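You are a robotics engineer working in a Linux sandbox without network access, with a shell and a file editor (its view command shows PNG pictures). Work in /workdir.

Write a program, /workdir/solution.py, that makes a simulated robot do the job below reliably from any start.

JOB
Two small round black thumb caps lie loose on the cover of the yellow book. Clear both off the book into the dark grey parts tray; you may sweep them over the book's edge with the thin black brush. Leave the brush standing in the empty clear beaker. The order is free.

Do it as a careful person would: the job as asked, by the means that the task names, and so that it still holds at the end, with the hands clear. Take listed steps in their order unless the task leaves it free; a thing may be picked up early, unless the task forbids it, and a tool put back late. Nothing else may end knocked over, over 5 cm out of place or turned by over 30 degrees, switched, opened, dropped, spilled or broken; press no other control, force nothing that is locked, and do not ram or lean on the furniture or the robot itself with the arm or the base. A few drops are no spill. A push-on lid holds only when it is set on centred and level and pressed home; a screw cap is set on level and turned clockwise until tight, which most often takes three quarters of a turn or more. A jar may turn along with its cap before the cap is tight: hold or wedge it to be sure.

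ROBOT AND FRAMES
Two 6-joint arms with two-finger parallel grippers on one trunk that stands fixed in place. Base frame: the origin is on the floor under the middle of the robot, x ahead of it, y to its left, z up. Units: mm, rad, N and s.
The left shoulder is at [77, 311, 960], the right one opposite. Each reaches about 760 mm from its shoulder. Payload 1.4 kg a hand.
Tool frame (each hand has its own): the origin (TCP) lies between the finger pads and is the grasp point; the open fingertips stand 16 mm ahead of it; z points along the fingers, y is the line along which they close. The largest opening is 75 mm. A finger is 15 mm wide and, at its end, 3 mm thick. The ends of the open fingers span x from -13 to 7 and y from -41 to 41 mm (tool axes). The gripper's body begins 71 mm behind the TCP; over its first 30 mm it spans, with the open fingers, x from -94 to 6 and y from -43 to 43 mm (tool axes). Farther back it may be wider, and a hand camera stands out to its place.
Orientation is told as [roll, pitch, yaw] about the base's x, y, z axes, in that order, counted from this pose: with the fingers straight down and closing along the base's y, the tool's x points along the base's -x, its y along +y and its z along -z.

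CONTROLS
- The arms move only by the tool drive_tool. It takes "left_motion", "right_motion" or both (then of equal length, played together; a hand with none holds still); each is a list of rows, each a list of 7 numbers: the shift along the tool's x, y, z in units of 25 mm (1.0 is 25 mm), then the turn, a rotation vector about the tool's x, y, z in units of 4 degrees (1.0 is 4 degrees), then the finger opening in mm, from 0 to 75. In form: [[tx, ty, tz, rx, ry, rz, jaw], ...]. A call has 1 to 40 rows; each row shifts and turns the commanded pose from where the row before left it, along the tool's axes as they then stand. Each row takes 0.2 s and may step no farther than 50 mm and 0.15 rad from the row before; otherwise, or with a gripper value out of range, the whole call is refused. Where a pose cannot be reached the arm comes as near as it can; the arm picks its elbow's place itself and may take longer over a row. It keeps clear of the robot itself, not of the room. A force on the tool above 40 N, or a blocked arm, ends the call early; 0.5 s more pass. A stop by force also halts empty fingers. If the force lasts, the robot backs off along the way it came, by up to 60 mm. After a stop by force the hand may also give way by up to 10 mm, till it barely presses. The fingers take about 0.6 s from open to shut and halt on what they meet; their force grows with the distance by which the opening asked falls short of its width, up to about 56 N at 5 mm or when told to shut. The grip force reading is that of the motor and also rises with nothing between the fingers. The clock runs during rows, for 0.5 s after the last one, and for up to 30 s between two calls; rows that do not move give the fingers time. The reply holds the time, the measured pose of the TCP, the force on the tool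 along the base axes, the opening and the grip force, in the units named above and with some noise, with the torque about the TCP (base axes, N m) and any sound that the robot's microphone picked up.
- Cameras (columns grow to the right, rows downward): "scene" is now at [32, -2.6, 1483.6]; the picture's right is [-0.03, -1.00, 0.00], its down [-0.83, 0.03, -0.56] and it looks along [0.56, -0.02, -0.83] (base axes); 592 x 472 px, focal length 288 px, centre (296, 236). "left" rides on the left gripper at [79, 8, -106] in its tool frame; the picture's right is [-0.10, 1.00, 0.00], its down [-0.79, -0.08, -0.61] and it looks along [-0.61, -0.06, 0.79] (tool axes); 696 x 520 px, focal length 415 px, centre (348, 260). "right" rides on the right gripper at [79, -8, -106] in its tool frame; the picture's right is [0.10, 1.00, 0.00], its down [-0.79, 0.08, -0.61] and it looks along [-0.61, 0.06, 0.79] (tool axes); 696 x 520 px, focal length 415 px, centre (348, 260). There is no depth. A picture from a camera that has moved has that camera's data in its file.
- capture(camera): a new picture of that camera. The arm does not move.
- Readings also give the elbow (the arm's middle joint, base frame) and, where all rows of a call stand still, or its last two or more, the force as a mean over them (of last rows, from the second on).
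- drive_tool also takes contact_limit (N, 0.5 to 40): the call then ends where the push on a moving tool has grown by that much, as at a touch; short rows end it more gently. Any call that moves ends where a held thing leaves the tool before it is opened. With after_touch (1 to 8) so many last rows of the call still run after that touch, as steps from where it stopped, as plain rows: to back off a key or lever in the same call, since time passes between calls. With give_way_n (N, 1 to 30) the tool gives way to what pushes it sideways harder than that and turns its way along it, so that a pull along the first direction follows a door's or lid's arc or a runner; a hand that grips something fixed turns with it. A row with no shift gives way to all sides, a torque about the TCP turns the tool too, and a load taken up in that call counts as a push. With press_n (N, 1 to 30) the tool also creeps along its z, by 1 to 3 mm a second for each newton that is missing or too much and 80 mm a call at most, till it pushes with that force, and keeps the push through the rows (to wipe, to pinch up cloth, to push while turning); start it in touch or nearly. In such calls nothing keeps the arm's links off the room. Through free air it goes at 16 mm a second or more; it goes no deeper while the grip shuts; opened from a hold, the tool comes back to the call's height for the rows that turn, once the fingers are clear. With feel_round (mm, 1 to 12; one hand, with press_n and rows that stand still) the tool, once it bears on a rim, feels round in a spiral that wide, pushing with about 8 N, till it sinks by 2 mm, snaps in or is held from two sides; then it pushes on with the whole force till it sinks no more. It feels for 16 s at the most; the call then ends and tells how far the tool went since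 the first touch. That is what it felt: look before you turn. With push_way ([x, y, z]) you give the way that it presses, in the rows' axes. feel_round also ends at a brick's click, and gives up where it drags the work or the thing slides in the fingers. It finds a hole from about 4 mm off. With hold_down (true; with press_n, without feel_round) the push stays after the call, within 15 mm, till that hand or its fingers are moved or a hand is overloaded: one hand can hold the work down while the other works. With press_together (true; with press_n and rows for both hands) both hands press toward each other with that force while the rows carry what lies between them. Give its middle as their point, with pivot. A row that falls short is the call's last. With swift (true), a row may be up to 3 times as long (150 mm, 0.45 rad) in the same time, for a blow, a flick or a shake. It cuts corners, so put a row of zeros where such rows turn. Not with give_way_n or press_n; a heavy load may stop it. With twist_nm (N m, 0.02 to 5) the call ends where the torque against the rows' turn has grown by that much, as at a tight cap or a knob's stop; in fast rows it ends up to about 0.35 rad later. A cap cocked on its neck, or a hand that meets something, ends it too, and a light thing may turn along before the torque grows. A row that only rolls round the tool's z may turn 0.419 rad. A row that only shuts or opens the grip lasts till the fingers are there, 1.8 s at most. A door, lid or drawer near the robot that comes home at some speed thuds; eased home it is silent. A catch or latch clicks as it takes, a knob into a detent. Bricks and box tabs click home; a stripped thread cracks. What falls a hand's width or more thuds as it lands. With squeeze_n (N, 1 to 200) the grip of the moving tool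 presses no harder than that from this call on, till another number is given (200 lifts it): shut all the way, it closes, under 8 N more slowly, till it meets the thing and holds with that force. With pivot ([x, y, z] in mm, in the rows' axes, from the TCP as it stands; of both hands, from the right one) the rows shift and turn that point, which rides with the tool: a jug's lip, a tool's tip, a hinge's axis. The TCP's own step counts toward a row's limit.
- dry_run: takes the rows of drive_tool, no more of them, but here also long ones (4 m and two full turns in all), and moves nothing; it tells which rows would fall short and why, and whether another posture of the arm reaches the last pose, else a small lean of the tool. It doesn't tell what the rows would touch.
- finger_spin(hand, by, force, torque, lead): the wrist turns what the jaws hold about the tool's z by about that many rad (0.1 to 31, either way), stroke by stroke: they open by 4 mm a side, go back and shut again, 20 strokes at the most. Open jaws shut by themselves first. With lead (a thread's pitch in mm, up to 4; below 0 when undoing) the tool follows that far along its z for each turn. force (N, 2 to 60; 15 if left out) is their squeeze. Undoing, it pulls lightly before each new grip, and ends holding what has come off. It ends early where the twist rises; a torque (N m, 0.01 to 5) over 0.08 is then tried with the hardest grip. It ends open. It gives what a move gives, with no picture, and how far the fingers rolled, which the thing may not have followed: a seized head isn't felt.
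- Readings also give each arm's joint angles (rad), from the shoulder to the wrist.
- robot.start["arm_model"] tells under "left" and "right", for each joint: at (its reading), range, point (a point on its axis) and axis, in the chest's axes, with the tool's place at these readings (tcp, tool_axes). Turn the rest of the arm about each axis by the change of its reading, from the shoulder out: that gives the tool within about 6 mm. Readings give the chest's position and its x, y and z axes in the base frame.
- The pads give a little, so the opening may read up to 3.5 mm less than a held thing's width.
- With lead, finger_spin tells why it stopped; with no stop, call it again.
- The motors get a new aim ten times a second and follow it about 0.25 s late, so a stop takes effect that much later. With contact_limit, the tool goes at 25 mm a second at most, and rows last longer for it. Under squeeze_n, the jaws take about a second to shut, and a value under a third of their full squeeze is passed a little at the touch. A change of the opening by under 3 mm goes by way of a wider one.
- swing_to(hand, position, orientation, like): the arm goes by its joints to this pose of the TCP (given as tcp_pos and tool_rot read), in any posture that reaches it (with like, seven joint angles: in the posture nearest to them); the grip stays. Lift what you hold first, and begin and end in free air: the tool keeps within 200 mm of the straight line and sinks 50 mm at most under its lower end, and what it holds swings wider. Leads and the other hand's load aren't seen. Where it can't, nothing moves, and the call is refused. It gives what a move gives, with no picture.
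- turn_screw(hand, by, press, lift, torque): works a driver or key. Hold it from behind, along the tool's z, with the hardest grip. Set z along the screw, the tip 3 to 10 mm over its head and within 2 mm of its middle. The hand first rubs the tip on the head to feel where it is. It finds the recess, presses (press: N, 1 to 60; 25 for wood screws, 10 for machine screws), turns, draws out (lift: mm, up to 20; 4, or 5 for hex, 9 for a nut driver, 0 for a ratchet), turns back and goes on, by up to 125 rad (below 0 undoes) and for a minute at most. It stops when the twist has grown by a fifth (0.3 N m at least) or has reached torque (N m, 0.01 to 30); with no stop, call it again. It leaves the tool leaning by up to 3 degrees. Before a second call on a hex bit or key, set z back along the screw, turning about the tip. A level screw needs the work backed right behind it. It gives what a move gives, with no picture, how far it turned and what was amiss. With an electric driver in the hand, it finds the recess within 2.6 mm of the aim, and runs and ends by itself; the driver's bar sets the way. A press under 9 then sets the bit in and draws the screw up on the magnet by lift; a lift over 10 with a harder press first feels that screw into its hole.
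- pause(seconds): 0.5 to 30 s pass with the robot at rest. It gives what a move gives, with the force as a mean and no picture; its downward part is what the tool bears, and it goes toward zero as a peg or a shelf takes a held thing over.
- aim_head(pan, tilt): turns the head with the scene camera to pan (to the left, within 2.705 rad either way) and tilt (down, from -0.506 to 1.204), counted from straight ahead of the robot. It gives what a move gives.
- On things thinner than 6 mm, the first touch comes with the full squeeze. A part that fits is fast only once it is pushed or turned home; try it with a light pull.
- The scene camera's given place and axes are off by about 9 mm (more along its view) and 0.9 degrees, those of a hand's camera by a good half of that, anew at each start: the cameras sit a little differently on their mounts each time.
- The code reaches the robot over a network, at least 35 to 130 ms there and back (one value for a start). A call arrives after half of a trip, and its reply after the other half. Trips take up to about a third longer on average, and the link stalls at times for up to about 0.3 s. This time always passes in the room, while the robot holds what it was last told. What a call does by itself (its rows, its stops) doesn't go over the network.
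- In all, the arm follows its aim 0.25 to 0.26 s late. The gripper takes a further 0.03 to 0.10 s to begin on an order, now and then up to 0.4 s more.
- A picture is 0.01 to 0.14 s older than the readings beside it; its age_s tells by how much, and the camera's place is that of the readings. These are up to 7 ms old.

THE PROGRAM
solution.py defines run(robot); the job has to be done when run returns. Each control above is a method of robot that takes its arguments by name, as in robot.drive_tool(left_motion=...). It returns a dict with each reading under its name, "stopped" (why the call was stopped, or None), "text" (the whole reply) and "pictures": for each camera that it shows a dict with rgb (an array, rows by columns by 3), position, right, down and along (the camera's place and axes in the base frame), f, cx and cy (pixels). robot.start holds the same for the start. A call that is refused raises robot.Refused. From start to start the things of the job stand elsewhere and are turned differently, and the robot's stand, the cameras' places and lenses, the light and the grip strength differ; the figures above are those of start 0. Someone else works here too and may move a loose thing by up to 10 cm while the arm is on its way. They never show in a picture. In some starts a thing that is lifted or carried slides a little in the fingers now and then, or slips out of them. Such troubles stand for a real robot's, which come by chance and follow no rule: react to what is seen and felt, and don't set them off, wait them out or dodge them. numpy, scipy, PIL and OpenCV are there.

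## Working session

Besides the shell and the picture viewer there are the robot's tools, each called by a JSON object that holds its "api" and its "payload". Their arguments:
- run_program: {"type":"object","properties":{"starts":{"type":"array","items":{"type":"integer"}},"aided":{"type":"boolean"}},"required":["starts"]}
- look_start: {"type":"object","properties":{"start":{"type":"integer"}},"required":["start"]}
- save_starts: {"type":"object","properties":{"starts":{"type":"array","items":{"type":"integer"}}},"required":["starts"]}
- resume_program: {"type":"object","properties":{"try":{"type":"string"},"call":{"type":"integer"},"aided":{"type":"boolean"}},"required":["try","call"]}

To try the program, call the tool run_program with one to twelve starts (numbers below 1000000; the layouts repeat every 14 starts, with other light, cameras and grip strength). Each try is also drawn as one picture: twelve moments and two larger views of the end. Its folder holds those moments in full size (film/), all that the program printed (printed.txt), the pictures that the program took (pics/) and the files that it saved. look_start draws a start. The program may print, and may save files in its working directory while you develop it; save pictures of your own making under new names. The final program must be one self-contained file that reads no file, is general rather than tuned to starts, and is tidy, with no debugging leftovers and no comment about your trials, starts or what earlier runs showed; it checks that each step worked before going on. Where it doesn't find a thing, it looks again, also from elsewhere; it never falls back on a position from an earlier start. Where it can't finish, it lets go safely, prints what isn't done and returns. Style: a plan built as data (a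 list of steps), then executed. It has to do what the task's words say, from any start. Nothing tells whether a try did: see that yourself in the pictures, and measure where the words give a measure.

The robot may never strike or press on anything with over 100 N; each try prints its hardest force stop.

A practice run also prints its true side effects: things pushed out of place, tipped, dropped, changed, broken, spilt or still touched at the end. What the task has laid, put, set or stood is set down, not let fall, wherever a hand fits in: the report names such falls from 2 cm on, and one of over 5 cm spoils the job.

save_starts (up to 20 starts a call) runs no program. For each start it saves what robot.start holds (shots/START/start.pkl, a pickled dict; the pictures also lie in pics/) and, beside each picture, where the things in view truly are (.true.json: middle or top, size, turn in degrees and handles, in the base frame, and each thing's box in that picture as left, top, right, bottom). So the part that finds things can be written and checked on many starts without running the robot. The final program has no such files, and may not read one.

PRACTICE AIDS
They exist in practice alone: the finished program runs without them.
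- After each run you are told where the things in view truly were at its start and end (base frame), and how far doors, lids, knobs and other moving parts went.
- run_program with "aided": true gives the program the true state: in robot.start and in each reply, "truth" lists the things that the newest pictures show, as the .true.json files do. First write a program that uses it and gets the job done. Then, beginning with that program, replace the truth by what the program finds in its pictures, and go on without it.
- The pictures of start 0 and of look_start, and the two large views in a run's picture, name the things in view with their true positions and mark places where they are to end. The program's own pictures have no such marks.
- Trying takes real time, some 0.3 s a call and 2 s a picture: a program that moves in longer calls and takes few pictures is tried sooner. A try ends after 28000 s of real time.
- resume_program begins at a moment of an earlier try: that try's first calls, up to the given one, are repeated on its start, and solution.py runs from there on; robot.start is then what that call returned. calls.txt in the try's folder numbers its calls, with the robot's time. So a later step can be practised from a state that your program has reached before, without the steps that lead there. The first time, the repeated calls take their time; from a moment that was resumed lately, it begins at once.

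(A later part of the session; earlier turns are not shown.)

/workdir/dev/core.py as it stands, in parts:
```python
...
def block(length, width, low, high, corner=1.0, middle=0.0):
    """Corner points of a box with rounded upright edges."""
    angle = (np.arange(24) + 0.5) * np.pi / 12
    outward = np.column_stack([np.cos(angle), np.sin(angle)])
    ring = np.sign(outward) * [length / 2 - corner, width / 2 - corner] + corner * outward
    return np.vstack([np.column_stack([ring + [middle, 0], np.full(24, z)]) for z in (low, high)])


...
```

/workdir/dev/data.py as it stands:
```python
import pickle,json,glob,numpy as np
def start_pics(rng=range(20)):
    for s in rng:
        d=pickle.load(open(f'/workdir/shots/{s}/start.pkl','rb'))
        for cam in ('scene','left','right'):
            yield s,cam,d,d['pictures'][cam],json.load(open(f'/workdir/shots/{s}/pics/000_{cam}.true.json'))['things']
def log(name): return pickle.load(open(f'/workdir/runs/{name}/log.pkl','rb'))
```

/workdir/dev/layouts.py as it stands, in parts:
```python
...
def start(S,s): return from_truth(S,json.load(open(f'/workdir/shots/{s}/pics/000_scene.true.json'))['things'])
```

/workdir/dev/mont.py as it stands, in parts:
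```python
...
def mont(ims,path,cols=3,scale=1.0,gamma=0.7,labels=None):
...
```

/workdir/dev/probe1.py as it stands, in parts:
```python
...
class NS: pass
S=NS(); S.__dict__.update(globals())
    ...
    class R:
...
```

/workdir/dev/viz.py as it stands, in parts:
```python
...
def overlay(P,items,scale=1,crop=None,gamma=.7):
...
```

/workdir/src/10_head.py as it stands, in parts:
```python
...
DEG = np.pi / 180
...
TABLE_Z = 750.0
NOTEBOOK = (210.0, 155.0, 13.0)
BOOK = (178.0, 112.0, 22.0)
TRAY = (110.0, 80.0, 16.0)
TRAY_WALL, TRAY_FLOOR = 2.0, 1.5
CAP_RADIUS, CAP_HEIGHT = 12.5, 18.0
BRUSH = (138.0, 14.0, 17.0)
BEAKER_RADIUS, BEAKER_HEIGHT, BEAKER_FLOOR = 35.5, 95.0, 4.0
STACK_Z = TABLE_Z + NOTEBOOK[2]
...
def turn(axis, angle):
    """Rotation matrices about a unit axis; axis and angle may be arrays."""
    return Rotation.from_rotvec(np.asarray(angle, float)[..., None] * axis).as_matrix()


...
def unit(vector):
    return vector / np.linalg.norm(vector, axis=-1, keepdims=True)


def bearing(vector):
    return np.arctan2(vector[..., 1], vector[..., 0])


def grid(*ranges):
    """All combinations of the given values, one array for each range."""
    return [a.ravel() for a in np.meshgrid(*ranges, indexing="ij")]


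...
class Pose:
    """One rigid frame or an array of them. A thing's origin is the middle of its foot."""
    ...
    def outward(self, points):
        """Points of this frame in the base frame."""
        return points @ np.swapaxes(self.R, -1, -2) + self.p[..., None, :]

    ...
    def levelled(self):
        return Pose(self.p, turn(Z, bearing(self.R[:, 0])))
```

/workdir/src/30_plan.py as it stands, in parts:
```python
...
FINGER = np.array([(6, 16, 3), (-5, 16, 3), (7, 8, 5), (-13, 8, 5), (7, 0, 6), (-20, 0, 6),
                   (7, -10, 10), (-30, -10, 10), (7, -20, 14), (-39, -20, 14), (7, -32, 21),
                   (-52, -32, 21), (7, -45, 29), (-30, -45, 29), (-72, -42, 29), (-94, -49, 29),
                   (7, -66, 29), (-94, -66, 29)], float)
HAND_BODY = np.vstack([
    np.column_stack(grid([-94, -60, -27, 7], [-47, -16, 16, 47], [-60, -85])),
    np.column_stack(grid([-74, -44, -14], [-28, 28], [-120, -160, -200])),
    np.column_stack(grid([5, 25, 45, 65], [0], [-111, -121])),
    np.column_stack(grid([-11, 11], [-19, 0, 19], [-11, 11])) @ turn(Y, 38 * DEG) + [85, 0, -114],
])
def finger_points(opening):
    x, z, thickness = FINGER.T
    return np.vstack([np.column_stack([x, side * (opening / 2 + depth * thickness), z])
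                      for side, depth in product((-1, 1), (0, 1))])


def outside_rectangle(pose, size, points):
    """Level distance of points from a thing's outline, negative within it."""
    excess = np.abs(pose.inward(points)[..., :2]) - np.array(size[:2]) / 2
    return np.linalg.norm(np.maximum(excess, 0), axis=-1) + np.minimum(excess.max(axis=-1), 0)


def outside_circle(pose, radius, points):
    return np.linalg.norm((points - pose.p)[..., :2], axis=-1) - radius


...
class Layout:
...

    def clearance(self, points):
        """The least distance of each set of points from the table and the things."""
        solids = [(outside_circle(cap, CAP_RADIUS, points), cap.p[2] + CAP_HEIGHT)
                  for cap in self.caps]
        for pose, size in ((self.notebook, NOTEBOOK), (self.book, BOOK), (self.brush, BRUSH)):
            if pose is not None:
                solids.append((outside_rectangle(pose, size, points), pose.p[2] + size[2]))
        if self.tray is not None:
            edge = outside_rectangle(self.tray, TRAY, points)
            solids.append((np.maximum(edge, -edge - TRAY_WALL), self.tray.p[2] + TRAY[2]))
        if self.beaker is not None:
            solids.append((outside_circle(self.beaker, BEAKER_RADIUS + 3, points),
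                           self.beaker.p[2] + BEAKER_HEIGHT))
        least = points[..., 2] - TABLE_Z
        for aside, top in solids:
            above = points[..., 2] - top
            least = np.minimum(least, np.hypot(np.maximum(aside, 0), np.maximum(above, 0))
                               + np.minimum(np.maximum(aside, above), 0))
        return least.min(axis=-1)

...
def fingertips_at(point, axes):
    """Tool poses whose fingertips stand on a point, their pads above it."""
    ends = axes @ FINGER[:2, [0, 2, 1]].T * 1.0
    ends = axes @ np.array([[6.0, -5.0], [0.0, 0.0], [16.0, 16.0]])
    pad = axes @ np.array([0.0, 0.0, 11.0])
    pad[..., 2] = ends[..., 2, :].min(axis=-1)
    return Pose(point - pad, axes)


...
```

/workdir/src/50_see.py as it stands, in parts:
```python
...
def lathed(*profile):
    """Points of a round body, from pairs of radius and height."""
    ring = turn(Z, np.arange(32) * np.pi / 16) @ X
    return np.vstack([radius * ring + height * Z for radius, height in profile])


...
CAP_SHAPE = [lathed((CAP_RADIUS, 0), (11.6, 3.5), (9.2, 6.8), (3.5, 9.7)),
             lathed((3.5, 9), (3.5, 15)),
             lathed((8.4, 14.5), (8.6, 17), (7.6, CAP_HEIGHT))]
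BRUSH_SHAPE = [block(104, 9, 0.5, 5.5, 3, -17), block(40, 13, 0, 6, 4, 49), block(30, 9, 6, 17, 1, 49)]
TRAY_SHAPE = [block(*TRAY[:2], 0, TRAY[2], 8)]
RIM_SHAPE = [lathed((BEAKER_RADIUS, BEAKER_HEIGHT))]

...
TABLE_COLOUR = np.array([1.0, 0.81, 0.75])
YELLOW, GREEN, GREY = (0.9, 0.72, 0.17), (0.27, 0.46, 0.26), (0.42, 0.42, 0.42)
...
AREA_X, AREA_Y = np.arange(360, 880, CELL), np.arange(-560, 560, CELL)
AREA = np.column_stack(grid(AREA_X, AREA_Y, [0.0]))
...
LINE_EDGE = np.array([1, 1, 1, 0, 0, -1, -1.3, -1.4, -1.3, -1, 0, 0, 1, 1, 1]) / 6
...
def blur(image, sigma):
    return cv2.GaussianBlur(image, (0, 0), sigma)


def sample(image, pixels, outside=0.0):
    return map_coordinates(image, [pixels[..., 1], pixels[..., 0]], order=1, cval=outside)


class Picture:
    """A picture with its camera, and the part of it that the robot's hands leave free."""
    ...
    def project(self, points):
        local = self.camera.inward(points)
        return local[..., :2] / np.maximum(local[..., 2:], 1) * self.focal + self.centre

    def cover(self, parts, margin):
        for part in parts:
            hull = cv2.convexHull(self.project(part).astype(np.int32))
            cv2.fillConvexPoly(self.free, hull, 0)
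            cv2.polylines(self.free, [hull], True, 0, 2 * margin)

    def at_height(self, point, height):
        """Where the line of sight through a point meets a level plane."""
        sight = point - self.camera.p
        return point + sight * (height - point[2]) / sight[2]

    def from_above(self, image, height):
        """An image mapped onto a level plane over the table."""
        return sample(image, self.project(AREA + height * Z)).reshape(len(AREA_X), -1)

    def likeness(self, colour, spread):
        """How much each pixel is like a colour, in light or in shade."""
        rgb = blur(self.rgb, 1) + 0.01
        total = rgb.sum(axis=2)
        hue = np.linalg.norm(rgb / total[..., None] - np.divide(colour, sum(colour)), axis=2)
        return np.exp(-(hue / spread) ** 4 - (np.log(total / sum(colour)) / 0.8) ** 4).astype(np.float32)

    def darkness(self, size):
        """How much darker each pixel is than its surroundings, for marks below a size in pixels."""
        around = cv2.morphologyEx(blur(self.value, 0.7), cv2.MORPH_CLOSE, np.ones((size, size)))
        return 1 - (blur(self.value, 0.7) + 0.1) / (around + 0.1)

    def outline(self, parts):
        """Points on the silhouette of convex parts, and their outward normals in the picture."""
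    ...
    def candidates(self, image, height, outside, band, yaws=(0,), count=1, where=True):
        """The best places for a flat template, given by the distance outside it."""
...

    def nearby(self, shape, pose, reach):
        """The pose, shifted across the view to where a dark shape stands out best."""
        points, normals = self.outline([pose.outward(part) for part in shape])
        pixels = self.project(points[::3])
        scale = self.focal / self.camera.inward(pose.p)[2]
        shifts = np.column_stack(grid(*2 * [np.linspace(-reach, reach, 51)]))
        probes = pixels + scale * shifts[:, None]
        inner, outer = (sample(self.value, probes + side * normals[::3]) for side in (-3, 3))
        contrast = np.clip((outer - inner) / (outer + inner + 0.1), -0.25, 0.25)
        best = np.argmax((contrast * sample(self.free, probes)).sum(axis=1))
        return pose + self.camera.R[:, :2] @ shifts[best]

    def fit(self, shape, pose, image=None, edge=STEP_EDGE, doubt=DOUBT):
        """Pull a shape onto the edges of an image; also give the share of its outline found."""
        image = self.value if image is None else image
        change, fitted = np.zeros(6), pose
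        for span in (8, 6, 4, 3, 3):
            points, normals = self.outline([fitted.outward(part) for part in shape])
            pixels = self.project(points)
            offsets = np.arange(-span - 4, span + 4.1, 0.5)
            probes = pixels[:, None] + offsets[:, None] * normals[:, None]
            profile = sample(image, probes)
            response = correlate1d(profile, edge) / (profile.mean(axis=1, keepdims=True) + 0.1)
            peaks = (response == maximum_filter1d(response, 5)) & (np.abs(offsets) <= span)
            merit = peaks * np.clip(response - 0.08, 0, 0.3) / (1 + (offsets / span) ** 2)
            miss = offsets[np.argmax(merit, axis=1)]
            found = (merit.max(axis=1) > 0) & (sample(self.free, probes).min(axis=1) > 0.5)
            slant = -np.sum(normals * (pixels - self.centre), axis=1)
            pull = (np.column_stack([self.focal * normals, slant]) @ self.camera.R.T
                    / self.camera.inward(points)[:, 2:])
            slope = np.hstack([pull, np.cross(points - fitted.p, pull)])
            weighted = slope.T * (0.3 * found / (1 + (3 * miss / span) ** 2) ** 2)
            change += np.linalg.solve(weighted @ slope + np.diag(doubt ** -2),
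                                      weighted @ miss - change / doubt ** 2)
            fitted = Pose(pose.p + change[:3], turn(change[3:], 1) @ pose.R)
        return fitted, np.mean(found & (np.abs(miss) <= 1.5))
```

```bash
cd /workdir && ./py -c "
from data import *
for s,c,d,pic,t in start_pics([3]):
    print(c); 
    for x in t: print('  ',x)
"; ls shots/3 shots/3/pics; cat shots/3/pics/000_left.json
```

```text
scene
   {'name': 'thumb cap', 'centre': [601.0, 156.0, 794.0], 'size': [25.0, 25.0, 18.0], 'yaw': 17.0, 'tilt': 0, 'foot_top_z': [785.0, 803.0], 'box': [277, 175, 285, 183]}
   {'name': 'grey parts tray', 'top': [630.0, 26.0, 764.0], 'size': [100.0, 70.0], 'yaw': 0.0}
   {'name': 'thumb cap', 'centre': [646.0, 124.0, 794.0], 'size': [25.0, 25.0, 18.0], 'yaw': -85.0, 'tilt': 0, 'foot_top_z': [785.0, 803.0], 'box': [289, 167, 296, 175]}
   {'name': 'antistatic brush', 'centre': [517.0, -214.0, 758.0], 'size': [138.0, 14.0, 17.0], 'yaw': 140.0, 'tilt': 0, 'foot_top_z': [750.0, 767.0], 'box': [372, 214, 395, 236]}
   {'name': 'beaker', 'top': [667.0, -104.0, 754.0], 'size': [47.0, 47.0], 'yaw': -87.0}
   {'name': 'lab beaker', 'centre': [667.0, -102.0, 797.0], 'size': [75.0, 71.0, 95.0], 'yaw': -87.0, 'tilt': 0, 'foot_top_z': [750.0, 845.0], 'box': [347, 156, 374, 190]}
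left
   {'name': 'thumb cap', 'centre': [601.0, 156.0, 794.0], 'size': [25.0, 25.0, 18.0], 'yaw': 17.0, 'tilt': 0, 'foot_top_z': [785.0, 803.0]}
   {'name': 'grey parts tray', 'top': [630.0, 26.0, 764.0], 'size': [100.0, 70.0], 'yaw': 0.0}
   {'name': 'thumb cap', 'centre': [646.0, 124.0, 794.0], 'size': [25.0, 25.0, 18.0], 'yaw': -85.0, 'tilt': 0, 'foot_top_z': [785.0, 803.0]}
   {'name': 'antistatic brush', 'centre': [517.0, -214.0, 758.0], 'size': [138.0, 14.0, 17.0], 'yaw': 140.0, 'tilt': 0, 'foot_top_z': [750.0, 767.0]}
   {'name': 'beaker', 'top': [667.0, -104.0, 754.0], 'size': [47.0, 47.0], 'yaw': -87.0}
   {'name': 'lab beaker', 'centre': [667.0, -102.0, 797.0], 'size': [75.0, 71.0, 95.0], 'yaw': -87.0, 'tilt': 0, 'foot_top_z': [750.0, 845.0], 'box': [0, 408, 25, 463]}
right
   {'name': 'thumb cap', 'centre': [601.0, 156.0, 794.0], 'size': [25.0, 25.0, 18.0], 'yaw': 17.0, 'tilt': 0, 'foot_top_z': [785.0, 803.0]}
   {'name': 'grey parts tray', 'top': [630.0, 26.0, 764.0], 'size': [100.0, 70.0], 'yaw': 0.0}
   {'name': 'thumb cap', 'centre': [646.0, 124.0, 794.0], 'size': [25.0, 25.0, 18.0], 'yaw': -85.0, 'tilt': 0, 'foot_top_z': [785.0, 803.0]}
   {'name': 'antistatic brush', 'centre': [517.0, -214.0, 758.0], 'size': [138.0, 14.0, 17.0], 'yaw': 140.0, 'tilt': 0, 'foot_top_z': [750.0, 767.0], 'box': [234, 238, 321, 310]}
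   {'name': 'beaker', 'top': [667.0, -104.0, 754.0], 'size': [47.0, 47.0], 'yaw': -87.0}
   {'name': 'lab beaker', 'centre': [667.0, -102.0, 797.0], 'size': [75.0, 71.0, 95.0], 'yaw': -87.0, 'tilt': 0, 'foot_top_z': [750.0, 845.0], 'box': [323, 352, 384, 449]}
shots/3:
pics
start.pkl

shots/3/pics:
000_left.json
000_left.png
000_left.true.json
000_right.json
000_right.png
000_right.true.json
000_scene.json
000_scene.png
000_scene.true.json
{"position": [182.2, 467.0, 1120.2], "right": [0.0968, 0.9953, 0.0117], "down": [0.7874, -0.0838, 0.6107], "along": [0.6088, -0.0499, -0.7918], "f": 414.7, "cx": 348.0, "cy": 260.0, "age_s": 0.095}
```

```bash
cd /workdir && python3 - <<'EOF'
s=open('src/50_see.py').read()
a=s.index('    def nearby'); b=s.index('    def fit(')
s=s[:a]+'''    def nearby(self, shape, pose, reach):
        """The pose, shifted to where a dark shape stands out best."""
        points, normals = (a[::3] for a in self.outline([pose.outward(part) for part in shape]))
        across, along = np.linspace(-reach, reach, 41), np.linspace(-18, 18, 7)
        shifts = (np.column_stack(grid(across, across, along))
                  @ np.vstack([self.camera.R.T[:2], unit(pose.p - self.camera.p)]))
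        probes = self.project(points + shifts[:, None])
        inner, outer = (sample(self.value, probes + side * normals) for side in (-3, 3))
        contrast = np.clip((outer - inner) / (outer + inner + 0.1), -0.25, 0.25)
        return pose + shifts[np.argmax((contrast * sample(self.free, probes)).sum(axis=1))]

'''+s[b:]
s=s.replace('''    def darkness(self, size):
        """How much darker each pixel is than its surroundings, for marks below a size in pixels."""
        around = cv2.morphologyEx(blur(self.value, 0.7), cv2.MORPH_CLOSE, np.ones((size, size)))
        return 1 - (blur(self.value, 0.7) + 0.1) / (around + 0.1)
''','''    def darkness(self, width):
        """How much darker than their surroundings the marks up to some width are."""
        size = int(width * self.focal / (self.camera.p[2] - TABLE_Z) + 2) | 1
        smooth = blur(self.value, 0.6) + 0.1
        return 1 - smooth / cv2.morphologyEx(smooth, cv2.MORPH_CLOSE, np.ones((size, size)))
''')
s=s.replace('''RIM_SHAPE =''','''FINGERTIP = np.array([(4.4, 3.4, 17.3), (4.4, 0.6, 17.3), (-6.3, 0.6, 17.3), (-15.8, 0.6, 8),
                      (-20, 0.6, 1.7), (5.6, 7.5, -11.5)])
RIM_SHAPE =''')
open('src/50_see.py','w').write(s)
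EOF
cat > src/60_find.py <<'EOF'
# ---------------------------------------------------------------- finding the things

YAWS = np.arange(-90, 90, 5) * DEG


def rectangle(size):
    return lambda pose, points: outside_rectangle(pose, size, points)


def within(point, distance):
    return np.linalg.norm((AREA - point)[:, :2], axis=1) < distance


def table_gain(picture):
    """The colour gains that give the bare table its known colour."""
    seen = picture.from_above(picture.free, TABLE_Z) > 0.5
    seen[(AREA_X < 480) | (AREA_X > 740)] = False
    colour = [np.median(picture.from_above(c, TABLE_Z)[seen]) for c in cv2.split(picture.rgb)]
    return TABLE_COLOUR / colour


def find_mount_error(picture, tool, opening):
    """How far a hand camera sits from its given place, judged by the fingertips in its picture."""
    tips = [(FINGERTIP + opening / 2 * Y) * [1, side, 1] for side in (-1, 1)]
    seen, share = picture.fit(tips, picture.nearby(tips, tool, 14),
                              doubt=np.r_[[20] * 3, [0.4 * DEG] * 3])
    return (tool.p - seen.p) @ picture.camera.R if share > 0.5 else None


def find_book(picture):
    yellow = picture.likeness(YELLOW, 0.13) - 0.5
    for pose, score in picture.candidates(yellow, STACK_Z + BOOK[2], rectangle(BOOK), 12, YAWS):
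        if score > 0.35:
            return pose + -BOOK[2] * Z


def find_notebook(picture, book):
    green = picture.likeness(GREEN, 0.08) - picture.likeness(TABLE_COLOUR, 0.05)
    for pose, _ in picture.candidates(green, STACK_Z, rectangle(NOTEBOOK), 30, YAWS,
                                      where=within(book.p, 100)):
        return pose + -NOTEBOOK[2] * Z


def best_fit(picture, fits, height, least_share):
    """The fit with the most of its outline found, set on the height at which it rests."""
    pose, share = max(fits, key=lambda fit: fit[1], default=(None, 0))
    DBG.append((pose, sorted([f[1] for f in fits])[::-1]))
    if share >= least_share:
        return Pose(picture.at_height(pose.p, height), pose.R).levelled()


def find_tray(picture, near, distance):
    grey = picture.likeness(GREY, 0.035)
    places = picture.candidates(grey - 0.5, STACK_Z + TRAY[2] / 2, rectangle(TRAY), 12, YAWS,
                                where=within(near, distance))
    fits = [picture.fit(TRAY_SHAPE, pose + -TRAY[2] / 2 * Z, 1 - grey)
            for pose, score in places if score > 0.35]
    return best_fit(picture, fits, STACK_Z, 0.4)


def find_brush(picture, near, distance):
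    places = picture.candidates(picture.darkness(30) - 0.3, TABLE_Z + 4, rectangle((BRUSH[0], 12)),
                                10, YAWS, 3, within(near, distance))
    fits = [picture.fit(BRUSH_SHAPE, Pose(pose.p - 4 * Z, pose.R @ turn(Z, end)))
            for pose, score in places if score > 0.25 for end in (0, np.pi)]
    return best_fit(picture, fits, TABLE_Z, 0.5)


def find_beaker(picture, near, distance):
    def ring(pose, points):
        return np.abs(outside_circle(pose, BEAKER_RADIUS, points)) - 2

    lines = blur(np.minimum(picture.darkness(3), 0.3), 0.8)
    places = picture.candidates(lines, TABLE_Z + BEAKER_HEIGHT, ring, 5, count=6,
                                where=within(near, distance))
    fits = [picture.fit(RIM_SHAPE, pose, edge=LINE_EDGE) for pose, _ in places]
    rim = best_fit(picture, fits, TABLE_Z + BEAKER_HEIGHT, 0.4)
    return rim and rim + -BEAKER_HEIGHT * Z


def find_caps(picture, layout):
    def disc(pose, points):
        return outside_circle(pose, CAP_RADIUS - 1, points)

    fits = []
    for spot, score in picture.candidates(picture.darkness(35) - 0.3, STACK_Z + 20, disc, 8, count=8,
                                      where=within((layout.book.p + layout.tray.p) / 2, 190)):
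        for height in SUPPORTS:
            foot = picture.at_height(spot.p, height + 7) - 7 * Z
            if layout.support(foot) >= height:
                break
        pose, share = picture.fit(CAP_SHAPE, Pose(foot))
        fits.append((pose, share, score))
    return fits


SUPPORTS = (STACK_Z + BOOK[2], STACK_Z, TABLE_Z)
DBG=[]
EOF
python3 - <<'EOF'
s=open('/workdir/src/50_see.py').read()
s=s.replace("lathed((BEAKER_RADIUS, BEAKER_HEIGHT))","lathed((BEAKER_RADIUS, 0))")
open('/workdir/src/50_see.py','w').write(s)
s=open('/workdir/src/30_plan.py').read()
s=s.replace('''    def clearance(self''','''    def support(self, point):
        """The height of what a thing at this place would rest on."""
        for pose, size, top in ((self.book, BOOK, BOOK[2]), (self.tray, TRAY, TRAY_FLOOR),
                                (self.notebook, NOTEBOOK, NOTEBOOK[2])):
            if pose is not None and outside_rectangle(pose, size, point) < 0:
                return pose.p[2] + top
        return TABLE_Z

    def clearance(self''')
s=s.replace('''def outside_rectangle(''','''def hand_shape(opening):
    """The convex parts of a hand that its own camera sees."""
    fingers = np.split(finger_points(opening), 2)
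    return [HAND_BODY[:32]] + [f[side * (f[:, 2] + 10) >= 0] for f in fingers for side in (-1, 1)]


def outside_rectangle(''',1)
s=s.replace("    ends = axes @ FINGER[:2, [0, 2, 1]].T * 1.0\n","")
open('/workdir/src/30_plan.py','w').write(s)
EOF
./mk
cat > dev/t_see.py <<'EOF'
import sys,time
from data import *; from core import *; from viz import *; import core as S, layouts
np.set_printoptions(precision=1,suppress=True,linewidth=200)
def pictures(name):
    s=int(name.split('start')[1]); Lg=log(name); cal={}
    for _,c,d,pic,t in start_pics([s]):
        if c=='scene':
            P=Picture([l for l in Lg if l['cam']=='scene'][0]['pic']); cal[c]=(table_gain(P)/128,np.zeros(3)); continue
        P=Picture(pic); T=Pose(np.array(d[c+'_tcp_pos']),Rotation.from_euler('xyz',d[c+'_tool_rot']).as_matrix()@turn(Y,np.pi))
        m=find_mount_error(P,T,d[c+'_width']); P=Picture(pic,mount_error=m); P.cover([T.outward(p) for p in hand_shape(75)],4); cal[c]=(table_gain(P)/128,m)
    for i,l in enumerate(Lg):
        c=l['cam']; P=Picture(l['pic'],*cal[c])
        if c!='scene':
            if 'arms' in l: p,R,w=l['arms'][c]; T=Pose(p,R)
            else: d=l['read']; w=d[c+'_width']; T=Pose(np.array(d[c+'_tcp_pos']),Rotation.from_euler('xyz',d[c+'_tool_rot']).as_matrix()@turn(Y,np.pi))
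            P.cover([T.outward(p) for p in hand_shape(w)],4); P.tool=T
        yield i,l,P
if __name__=='__main__':
    out=[]
    for s,c,d,pic,t in start_pics():
        if c=='scene': continue
        P=Picture(pic); T=Pose(np.array(d[c+'_tcp_pos']),Rotation.from_euler('xyz',d[c+'_tool_rot']).as_matrix()@turn(Y,np.pi))
        m=find_mount_error(P,T,d[c+'_width']); out.append(-m if m is not None else np.full(3,np.nan))
    print(np.array(out).T)
EOF
time ./py dev/t_see.py
```

```text
[[ -0.7   0.5  -1.6   3.4  -3.8  -0.1  -1.9  -2.7   0.2  -3.4  -2.9   1.4  -3.8   5.3   4.9  -2.7  -1.3   2.6  -1.9   2.8   2.6   2.8   0.7   5.8  -5.   -0.7  -0.9  -4.3  -0.5  -2.6  -0.6   0.5
    1.1  -3.   -2.6  -0.1   1.3  -3.2  -1.4  -0.1]
 [  6.6   1.9  -5.6   2.7   1.9  -1.4   3.6   0.7  -1.7   1.8  -1.8   1.1  -6.6  -1.1  -1.5  -4.7  -3.5  -3.4   0.1   6.1  -5.8   3.5  -2.    4.5  -5.1   1.5   2.7   8.7  -3.2  -5.6   1.4   2.1
    1.2   2.1   3.1   8.    2.2  -9.6   5.1  -4.3]
 [ -7.6  -1.8  -2.5  -1.1   6.9   1.2  -2.3   6.6  -5.8  -5.1  -2.7  -2.6  -1.4  -6.1  -5.1   5.   -6.   -6.7   3.1   1.  -11.   -7.5  -4.8  -6.6  -3.2  10.    4.9  17.  -11.7  -3.4  -2.6  -5.6
    0.4  -1.2  15.1   1.8   5.2  -1.2  -6.8  -7. ]]
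real	0m7.339s
user	0m6.763s
sys	0m0.605s
```

```bash
cd /workdir && cat > dev/t_see2.py <<'EOF'
from t_see import *
def vis(P,pts): return sample(P.free,P.project(pts)).mean()
for name in sys.argv[1:]:
  s=int(name.split('start')[1]); L=layouts.start(S,s)
  for i,l,P in pictures(name):
    o=f"{s:2d} {i:2d} {l['cam']:5s}"
    for nm,fn,T,shape in (('book',lambda:find_book(P),L.book,[block(*BOOK[:2],22,22)]),('note',lambda:find_notebook(P,L.book),L.notebook,[block(*NOTEBOOK[:2],13,13)]),('tray',lambda:find_tray(P,L.book.p,220),L.tray,TRAY_SHAPE),('brush',lambda:find_brush(P,L.book.p,700),L.brush,BRUSH_SHAPE),('beak',lambda:find_beaker(P,L.book.p,700),L.beaker,[RIM_SHAPE[0]+95*Z])):
        v=vis(P,T.outward(np.vstack(shape))); S.DBG.clear(); t=time.time()
        if v<.3 and nm in('book','note'): o+=' |'+' '*22; continue
        r=fn()
        o+=f' |{nm[:2]} {v:.1f} '+('%4.0f %4.0f %3.0f'%(*(r.p-T.p)[:2],((bearing(r.R[:,0])-bearing(T.R[:,0]))/DEG+90)%(360 if nm=='brush' else 180)-90) if r else '      -      ')+'  '
        if S.DBG: p,sh=S.DBG[0]; sh=sh+[0,0]; o+='%.2f %.2f z%3.0f'%(sh[0],sh[1],p.p[2]-T.p[2]-95*(nm=='beak') if p else 0)
    print(o,flush=True)
EOF
(timeout 550 ./py dev/t_see2.py 004_start0 > /tmp/a.txt & timeout 550 ./py dev/t_see2.py 004_start7 > /tmp/b.txt; wait); cat /tmp/a.txt /tmp/b.txt
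```

```text
 0  0 scene |bo 1.0   -6    4   3   |no 1.0   -2    2   0   |tr 1.0   -5    3   0  0.90 0.00 z -5 |br 1.0    0    1   1  0.99 0.99 z  1 |be 1.0   -0    6   4  0.74 0.72 z -2
 0  1 right |bo 1.0  -18  -10  88   |no 1.0   18  -30  85   |tr 1.0   13   11  -3  0.84 0.00 z -7 |br 0.1  172  203 242  0.78 0.66 z -2 |be 0.8    1    2   2  0.78 0.69 z -3
 0  2 right |bo 0.5  -22   -8 -57   |no 0.8   28   52 -85   |tr 0.9    1    9  -1  0.42 0.00 z  2 |br 0.0  334  573 143  0.84 0.72 z -0 |be 1.0  -19   15   2  0.86 0.70 z -0
 0  3 right |bo 1.0  -20   -8  88   |no 0.8    0   16  10   |tr 1.0   11   12  -3  0.89 0.00 z -8 |br 0.0  170  217 260  0.57 0.55 z  0 |be 1.0   -1    3  -1  0.90 0.59 z -4
 0  4 right |bo 1.0  -48  -20 -82   |no 0.8    0    6   0   |tr 0.8    1    4  -1  0.49 0.00 z  1 |br 0.3       -        0.46 0.44 z  4 |be 0.7  -22    9  -0  0.80 0.62 z -5
 0  5 right |bo 0.5  -10  -26 -87   |no 0.8    8    4   5   |tr 0.8   19    9  -2  0.44 0.00 z  2 |br 1.0    4    5  -2  0.99 0.75 z  2 |be 1.0    9   -5   0  0.86 0.64 z  3
 0  6 right |bo 1.0  -14   -6 -57   |no 0.8   24   64 -80   |tr 1.0       -        0.38 0.00 z -0 |br 0.0  180  211 242  0.73 0.72 z -3 |be 1.0    6    3  -2  0.91 0.59 z -0
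 0  7 right |bo 0.5       -         |no 0.8   12   -4 -70   |tr 1.0   11   17  -3  0.66 0.00 z  1 |br 0.8    0   11  -1  0.83 0.70 z  8 |be 1.0  113   42   5  0.64 0.63 z -4
 0  8 right |bo 0.5       -         |no 0.8   26   24   5   |tr 0.7    6   12  -2  0.63 0.00 z -2 |br 0.0       -        0.00 0.00 z  0 |be 0.8   -8    6   3  0.79 0.62 z -2
 0  9 right |bo 1.0  -10    2  88   |no 1.0   32  -40  75   |tr 1.0       -        0.00 0.00 z  0 |br 0.0   41  239 -17  0.74 0.64 z -5 |be 0.5  -41  263  -0  0.68 0.66 z -0
 0 10 right |bo 0.8  -20    0 -67   |no 0.8   16   74 -80   |tr 0.9   10   10  -3  0.65 0.00 z  2 |br 0.0  171  214  62  0.73 0.73 z  2 |be 1.0    2    2   0  0.88 0.56 z -2
 0 11 right |bo 1.0  -18   -6 -57   |no 1.0   22  -32  85   |tr 1.0   14   11  -4  0.61 0.00 z  2 |br 0.0  177  213 243  0.78 0.73 z -1 |be 1.0    4    4   3  0.98 0.65 z -1
 0 12 right |bo 0.5       -         |no 0.5   40   42   5   |tr 0.8   10   16  -2  0.71 0.00 z -6 |br 0.0  180  209  62  0.66 0.65 z -4 |be 1.0   -1    5   0  0.85 0.59 z -0
 0 13 right |bo 0.8  -18  -16  88   |no 1.0   20  -36  85   |tr 1.0       -        0.18 0.00 z -2 |br 0.2  -16   43 178  0.63 0.53 z  7 |be 1.0    2    1   0  0.84 0.52 z -0
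 0 14 right |bo 1.0  -30  -10  78   |no 1.0    0   12   5   |tr 1.0    9   11  -3  0.89 0.00 z -5 |br 0.0  173  199 242  0.61 0.54 z -1 |be 1.0   -5    3  -3  0.92 0.61 z -2
 0 15 left  |bo 0.5       -         |no 0.5   38  -34   5   |tr 0.8   27  -18  -2  0.55 0.00 z -5 |br 0.3  180   75  61  0.65 0.59 z -1 |be 1.0   11  -24  -1  0.97 0.71 z  6
 0 16 left  |bo 1.0  -22  -48  88   |no 1.0    8  -16  -5   |tr 1.0   14  -18   0  0.68 0.00 z  0 |br 1.0    3  -16  -0  0.93 0.87 z  7 |be 1.0   21  -27   1  0.89 0.69 z  4
 0 17 left  |bo 1.0  -36  -28 -57   |no 0.8    4   -6   5   |tr 1.0    7   -8  -1  0.55 0.00 z -2 |br 0.0  187  178  63  0.55 0.53 z  0 |be 0.0   17  111  -4  0.64 0.59 z -0
 0 18 left  |bo 1.0   10  -10   3   |no 0.8    4  -10   0   |tr 1.0       -        0.31 0.00 z -4 |br 1.0    3  -18  -1  0.90 0.83 z  7 |be 1.0   15  -30  -3  0.91 0.65 z  6
 0 19 left  |bo 0.8       -         |no 0.8   34  -60  75   |tr 1.0       -        0.33 0.00 z -4 |br 0.8    4  -13  -1  0.76 0.68 z  6 |be 1.0   17  -28   2  0.84 0.83 z  5
 0 20 left  |bo 1.0    8   -4  -2   |no 1.0   14   -2   0   |tr 1.0       -        0.23 0.00 z -1 |br 1.0   -1   -6  -1  0.93 0.88 z  5 |be 1.0    4  -18  -1  0.90 0.64 z  3
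 0 21 left  |bo 1.0       -         |no 1.0    2  -18  -5   |tr 1.0   11  -12  -1  0.88 0.00 z  1 |br 0.5       -        0.46 0.44 z -2 |be 1.0   19  -19  -3  0.85 0.62 z  2
 0 22 left  |bo 1.0  -32  -32 -57   |no 1.0    2  -14   0   |tr 1.0   13  -13  -1  0.78 0.00 z  4 |br 1.0    4  -13  -0  0.89 0.70 z  8 |be 0.7   25  127   0  0.73 0.71 z  2
 0 23 left  |bo 1.0  -22  -32 -87   |no 1.0    6   -6   0   |tr 1.0       -        0.33 0.00 z  3 |br 0.0  301  515 152  0.75 0.72 z -2 |be 0.6  -23  220  -1  0.60 0.56 z  1
 0 24 left  |bo 1.0  -18  -44 -87   |no 0.8   14  -10   0   |tr 1.0       -        0.32 0.00 z -2 |br 0.0  290  522 151  0.86 0.78 z -2 |be 1.0   22  -22   2  0.96 0.62 z  4
 0 25 left  |bo 1.0  -36  -36  73   |no 1.0   16   -8   0   |tr 1.0   10  -19  -2  0.65 0.00 z -8 |br 1.0    9  -23  -1  0.91 0.85 z  9 |be 0.6   49  185  -3  0.58 0.58 z -0
 0 26 left  |bo 0.5       -         |no 0.5   22  -50  85   |tr 1.0   13  -14  -1  0.84 0.00 z  7 |br 0.8    4  -15  -1  0.67 0.44 z  7 |be 1.0   19  -22   2  0.94 0.64 z -0
 0 27 left  |bo 1.0   10  -10  -2   |no 1.0    8   24 -85   |tr 1.0       -        0.20 0.00 z -4 |br 1.0   -0  -14  -2  0.93 0.88 z  5 |be 1.0    9  -29   1  0.83 0.56 z  5
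 0 28 left  |bo 0.5       -         |no 0.5   52  -18 -15   |tr 0.5   15  -11  -4  0.42 0.00 z -3 |br 0.0  296  526 151  0.65 0.61 z -1 |be 1.0   11  -20   2  0.94 0.67 z  2
 7  0 scene |bo 1.0    6   12   3   |no 1.0    8    8  -5   |tr 1.0    7    8  -1  0.91 0.00 z -5 |br 1.0   -0   10  -1  1.00 1.00 z  0 |be 1.0    1    6  -0  0.81 0.63 z -2
 7  1 right |bo 1.0   12   12   3   |no 1.0   24  -34 -85   |tr 1.0   14   11  -4  0.64 0.00 z  0 |br 0.0  294  568 -35  0.85 0.84 z -2 |be 1.0   13    9   1  0.70 0.57 z  1
 7  2 right |bo 0.8  -54   10 -77   |no 1.0   28  -38 -90   |tr 1.0       -        0.31 0.00 z -3 |br 0.4  304  572 -35  0.88 0.83 z -2 |be 1.0   21    9  -2  0.79 0.54 z -0
 7  3 right |bo 0.8  -58   12 -72   |no 1.0   30  -34 -90   |tr 1.0   11    7  -3  0.57 0.00 z-12 |br 0.0  305  579 -34  0.88 0.84 z -1 |be 1.0  156  107   1  0.78 0.76 z  1
 7  4 right |bo 1.0  -26   18  88   |no 0.5   16   82 -80   |tr 0.6       -        0.12 0.00 z -4 |br 0.0  319  599 -36  0.87 0.85 z -1 |be 0.3   94  150  -2  0.64 0.53 z -2
 7  5 right |bo 1.0  -24   26  88   |no 1.0   32  -36  85   |tr 1.0    3   29  88  0.41 0.00 z -3 |br 0.0   60  193 -46  0.56 0.55 z -1 |be 1.0   26    8  -3  0.66 0.55 z  2
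 7  6 right |bo 0.8  -18  -16  88   |no 0.8   14   20   0   |tr 1.0   14    9  -2  0.53 0.00 z -2 |br 0.8  322  588 141  0.72 0.65 z -1 |be 0.5   11  135   4  0.69 0.65 z -0
 7  7 right |bo 1.0  -26   26  88   |no 0.8   -2   14  10   |tr 1.0   10   11  -4  0.61 0.00 z-12 |br 0.0  121  275 140  0.67 0.58 z -1 |be 1.0   15    4   1  0.65 0.49 z  3
 7  8 right |bo 1.0  -14  -12 -87   |no 1.0   24  -28  85   |tr 1.0   14   10  -3  0.58 0.00 z -9 |br 0.0  318  578 -36  0.84 0.83 z -2 |be 1.0   20    6  -2  0.88 0.49 z  5
 7  9 right |bo 0.8       -         |no 0.8   22  -38 -85   |tr 0.8   15    5  -4  0.45 0.00 z  3 |br 0.7  296  565 -34  0.89 0.80 z -2 |be 0.9   12    7   4  0.67 0.45 z -0
 7 10 right |bo 1.0  -20   -6 -87   |no 1.0   -6   14  10   |tr 1.0   15   11  -4  0.58 0.00 z  4 |br 0.0  108  280 141  0.75 0.64 z -3 |be 0.6  174  181  -6  0.79 0.51 z -3
 7 11 right |bo 1.0  -16   -6  88   |no 0.8   22   54 -75   |tr 1.0       -        0.31 0.00 z -2 |br 0.0  119  278 141  0.76 0.68 z -3 |be 1.0   20    6  -2  0.89 0.58 z  4
 7 12 right |bo 1.0   12    6   3   |no 1.0    6   66 -75   |tr 1.0   13    9  -2  0.99 0.00 z  0 |br 0.0  293  562 -34  0.88 0.81 z -2 |be 1.0   11    7  -1  0.82 0.57 z  0
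 7 13 right |bo 0.8  -16  -16 -87   |no 1.0   28  -32 -90   |tr 1.0   11    9  -3  0.49 0.00 z-11 |br 0.0  312  590 -35  0.88 0.82 z -1 |be 0.9   20   13  -0  0.66 0.56 z  5
 7 14 right |bo 1.0   12   12   3   |no 1.0  -10   18  15   |tr 0.9   16   11  -3  0.51 0.00 z  1 |br 0.8   65  187 136  0.52 0.48 z -0 |be 1.0   13    8   1  0.77 0.66 z  1
 7 15 left  |bo 0.8    6   -4   3   |no 0.5   32  -48 -90   |tr 1.0       -        0.00 0.00 z  0 |br 1.0   22   -7   2  1.00 0.80 z -1 |be 0.4  132  101  -1  0.63 0.63 z -0
 7 16 left  |bo 0.5       -         |no 0.5   26  -38 -90   |tr 1.0       -        0.00 0.00 z  0 |br 0.8   19   -1   3  0.94 0.76 z -2 |be 0.8   89  150   5  0.63 0.61 z -1
 7 17 left  |bo 0.5       -         |no 0.8   16    6  10   |tr 1.0       -        0.00 0.00 z  0 |br 0.3  120  269 146  0.72 0.70 z -4 |be 0.9  -38  331  -1  0.73 0.62 z -2
 7 18 left  |bo 1.0  -26  -34 -87   |no 1.0    2    4   5   |tr 1.0       -        0.00 0.00 z  0 |br 0.8   54   28   5  0.60 0.55 z  3 |be 0.8  121  167   4  0.71 0.68 z -3
 7 19 left  |bo 0.5       -         |no 0.5   20   -4 -65   |tr 1.0       -        0.00 0.00 z  0 |br 0.3  127  156 -38  0.65 0.58 z -0 |be 0.8   10  183  -0  0.65 0.50 z  3
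 7 20 left  |bo 0.8    0    2   3   |no 0.8   24  -36 -90   |tr 0.9       -        0.00 0.00 z  0 |br 0.8   16   -4   3  0.66 0.59 z  0 |be 1.0   13    2   3  0.79 0.49 z  3
 7 21 left  |bo 0.5       -         |no 0.5    4   34 -75   |tr 0.2       -        0.00 0.00 z  0 |br 0.0  271  560 146  0.69 0.62 z -2 |be 0.4   37  107  -1  0.54 0.53 z -3
 7 22 left  |bo 1.0    2    4   3   |no 0.8    6    6   5   |tr 1.0       -        0.00 0.00 z  0 |br 0.3  101  160 -38  0.65 0.64 z  2 |be 1.0   15    9   2  0.78 0.45 z -3
 7 23 left  |bo 0.8    2   12   8   |no 1.0    2   12   5   |tr 1.0       -        0.00 0.00 z  0 |br 0.0       -        0.00 0.00 z  0 |be 0.2    7  425   2  0.43 0.41 z  3
 7 24 left  |bo 1.0    8    6   3   |no 1.0   10   10   5   |tr 1.0       -        0.00 0.00 z  0 |br 0.9   28   -3   3  0.70 0.67 z  0 |be 0.6   26    3  -1  0.70 0.64 z -1
 7 25 left  |bo 0.8   -2    6   8   |no 0.8   16  -36 -90   |tr 1.0       -        0.00 0.00 z  0 |br 1.0   17    2   2  1.00 0.75 z -1 |be 1.0  109  -57   3  0.94 0.78 z -1
 7 26 left  |bo 0.8    2    0   8   |no 0.8    6    4   5   |tr 1.0       -        0.00 0.00 z  0 |br 1.0   22   -8   1  1.00 0.82 z -1 |be 0.3   19  112   2  0.59 0.55 z  4
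 7 27 left  |bo 0.8    4    4   3   |no 0.8    6    4   5   |tr 1.0       -        0.00 0.00 z  0 |br 0.8  103  161 142  0.67 0.63 z -0 |be 1.0   17    4   1  0.88 0.74 z  1
 7 28 left  |bo 1.0    0    2   3   |no 0.8    0    6   5   |tr 1.0       -        0.00 0.00 z  0 |br 0.0  274  565 142  0.54 0.51 z -0 |be 0.4    6  380   3  0.54 0.54 z  4
```

```bash
cd /workdir && cat > dev/t_see3.py <<'EOF'
from t_see import *
ims=[]
for name,idx in (('004_start0',(1,18)),('004_start7',(20,)),('008_start4',(9,))):
  for i,l,P in pictures(name):
    if i in idx:
        ims+=[overlay(P,[])]+[(m*255).clip(0,255)[::-1,::-1] for m in (P.likeness(YELLOW,.13),P.likeness(GREY,.035),P.darkness(35))]
mont(ims,'pics/m.png',4,.65,1)
EOF
./py dev/t_see3.py
```

```text
(no output)
```

View /workdir/pics/m.png

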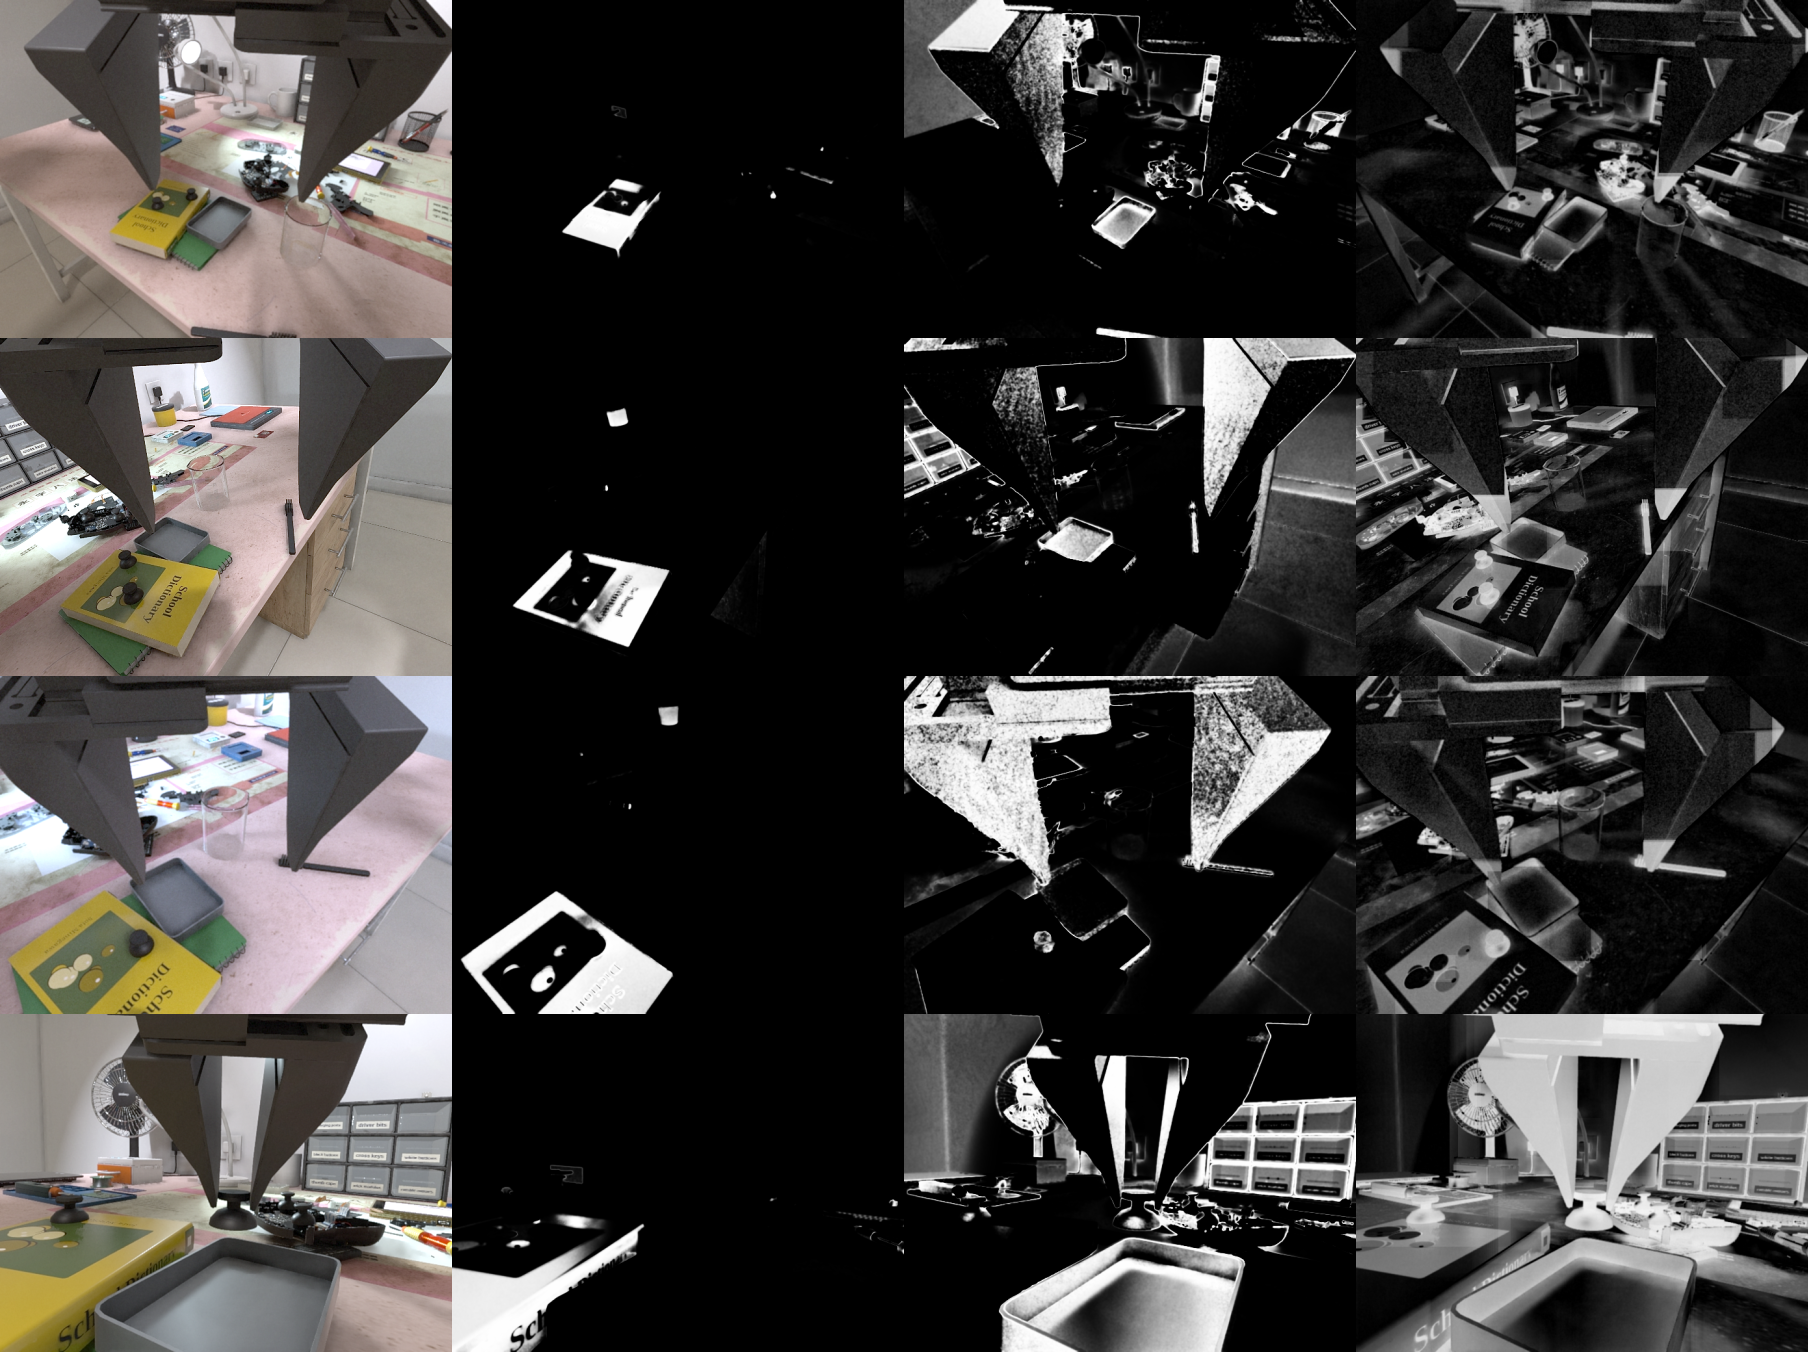

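```bash
cd /workdir && cat > dev/t_f2.py <<'EOF'
from t_see import *
from scipy.optimize import least_squares
# angle subtended by things of known place, against the reported camera position
for name in sys.argv[1:]:
  s=int(name.split('start')[1]); L=layouts.start(S,s); res={'left':[],'right':[],'scene':[]}
  for i,l,P in pictures(name):
    S.DBG.clear(); b=find_beaker(P,L.beaker.p,45)
    if b is None or S.DBG[0][1][0]<.7: continue
    r,sh=P.fit(RIM_SHAPE,b+95*Z,edge=LINE_EDGE,doubt=np.array([50,50,50,.1,.1,.1]))
    d=np.linalg.norm(L.beaker.p+95*Z-P.camera.p)
    res[l['cam']].append((d,np.linalg.norm(r.p-P.camera.p)-d))
  for c,v in res.items():
    if v: v=np.array(sorted(v)); print(s,c,'mean %%: %.1f'%np.median(100*v[:,1]/v[:,0]),v[:,0].round(),v[:,1].round())
EOF
(./py dev/t_f2.py 004_start0 004_start7 > /tmp/a.txt & ./py dev/t_f2.py 004_start10 004_start12 > /tmp/b.txt; wait); cat /tmp/a.txt /tmp/b.txt
```

```text
0 left mean %: 1.3 [411. 432. 440. 445. 457. 471. 519. 528. 531. 556. 605.] [14. 12. 24. 12. -8.  0. 11.  7.  6. -9. -5.]
0 right mean %: 1.1 [288. 318. 321. 374. 392. 406. 408. 409. 412. 426. 440. 448.] [  5.   3.  -1.   6.   2.   9. -23.  -1.   7.   5.   9.   4.]
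0 scene mean %: 1.5 [940.] [14.]
7 left mean %: 2.1 [399. 474. 483. 494. 517.] [-6. 10. 14.  5. 20.]
7 right mean %: 2.9 [309. 364. 372. 377. 377. 392. 400.] [10. 24. 11. 12.  9. 10. 10.]
7 scene mean %: 1.3 [880.] [11.]
10 left mean %: -1.1 [460. 516. 562. 568. 584. 587.] [ -5.  -6. -10. -28.  -0.   5.]
10 scene mean %: 2.4 [876.] [21.]
12 left mean %: 3.5 [361. 483. 527. 557.] [ 7. 19. 37. 17.]
12 right mean %: 2.5 [236. 311. 363. 372. 407.] [-10.   8.   8.  11.  12.]
12 scene mean %: 2.5 [865.] [21.]
```

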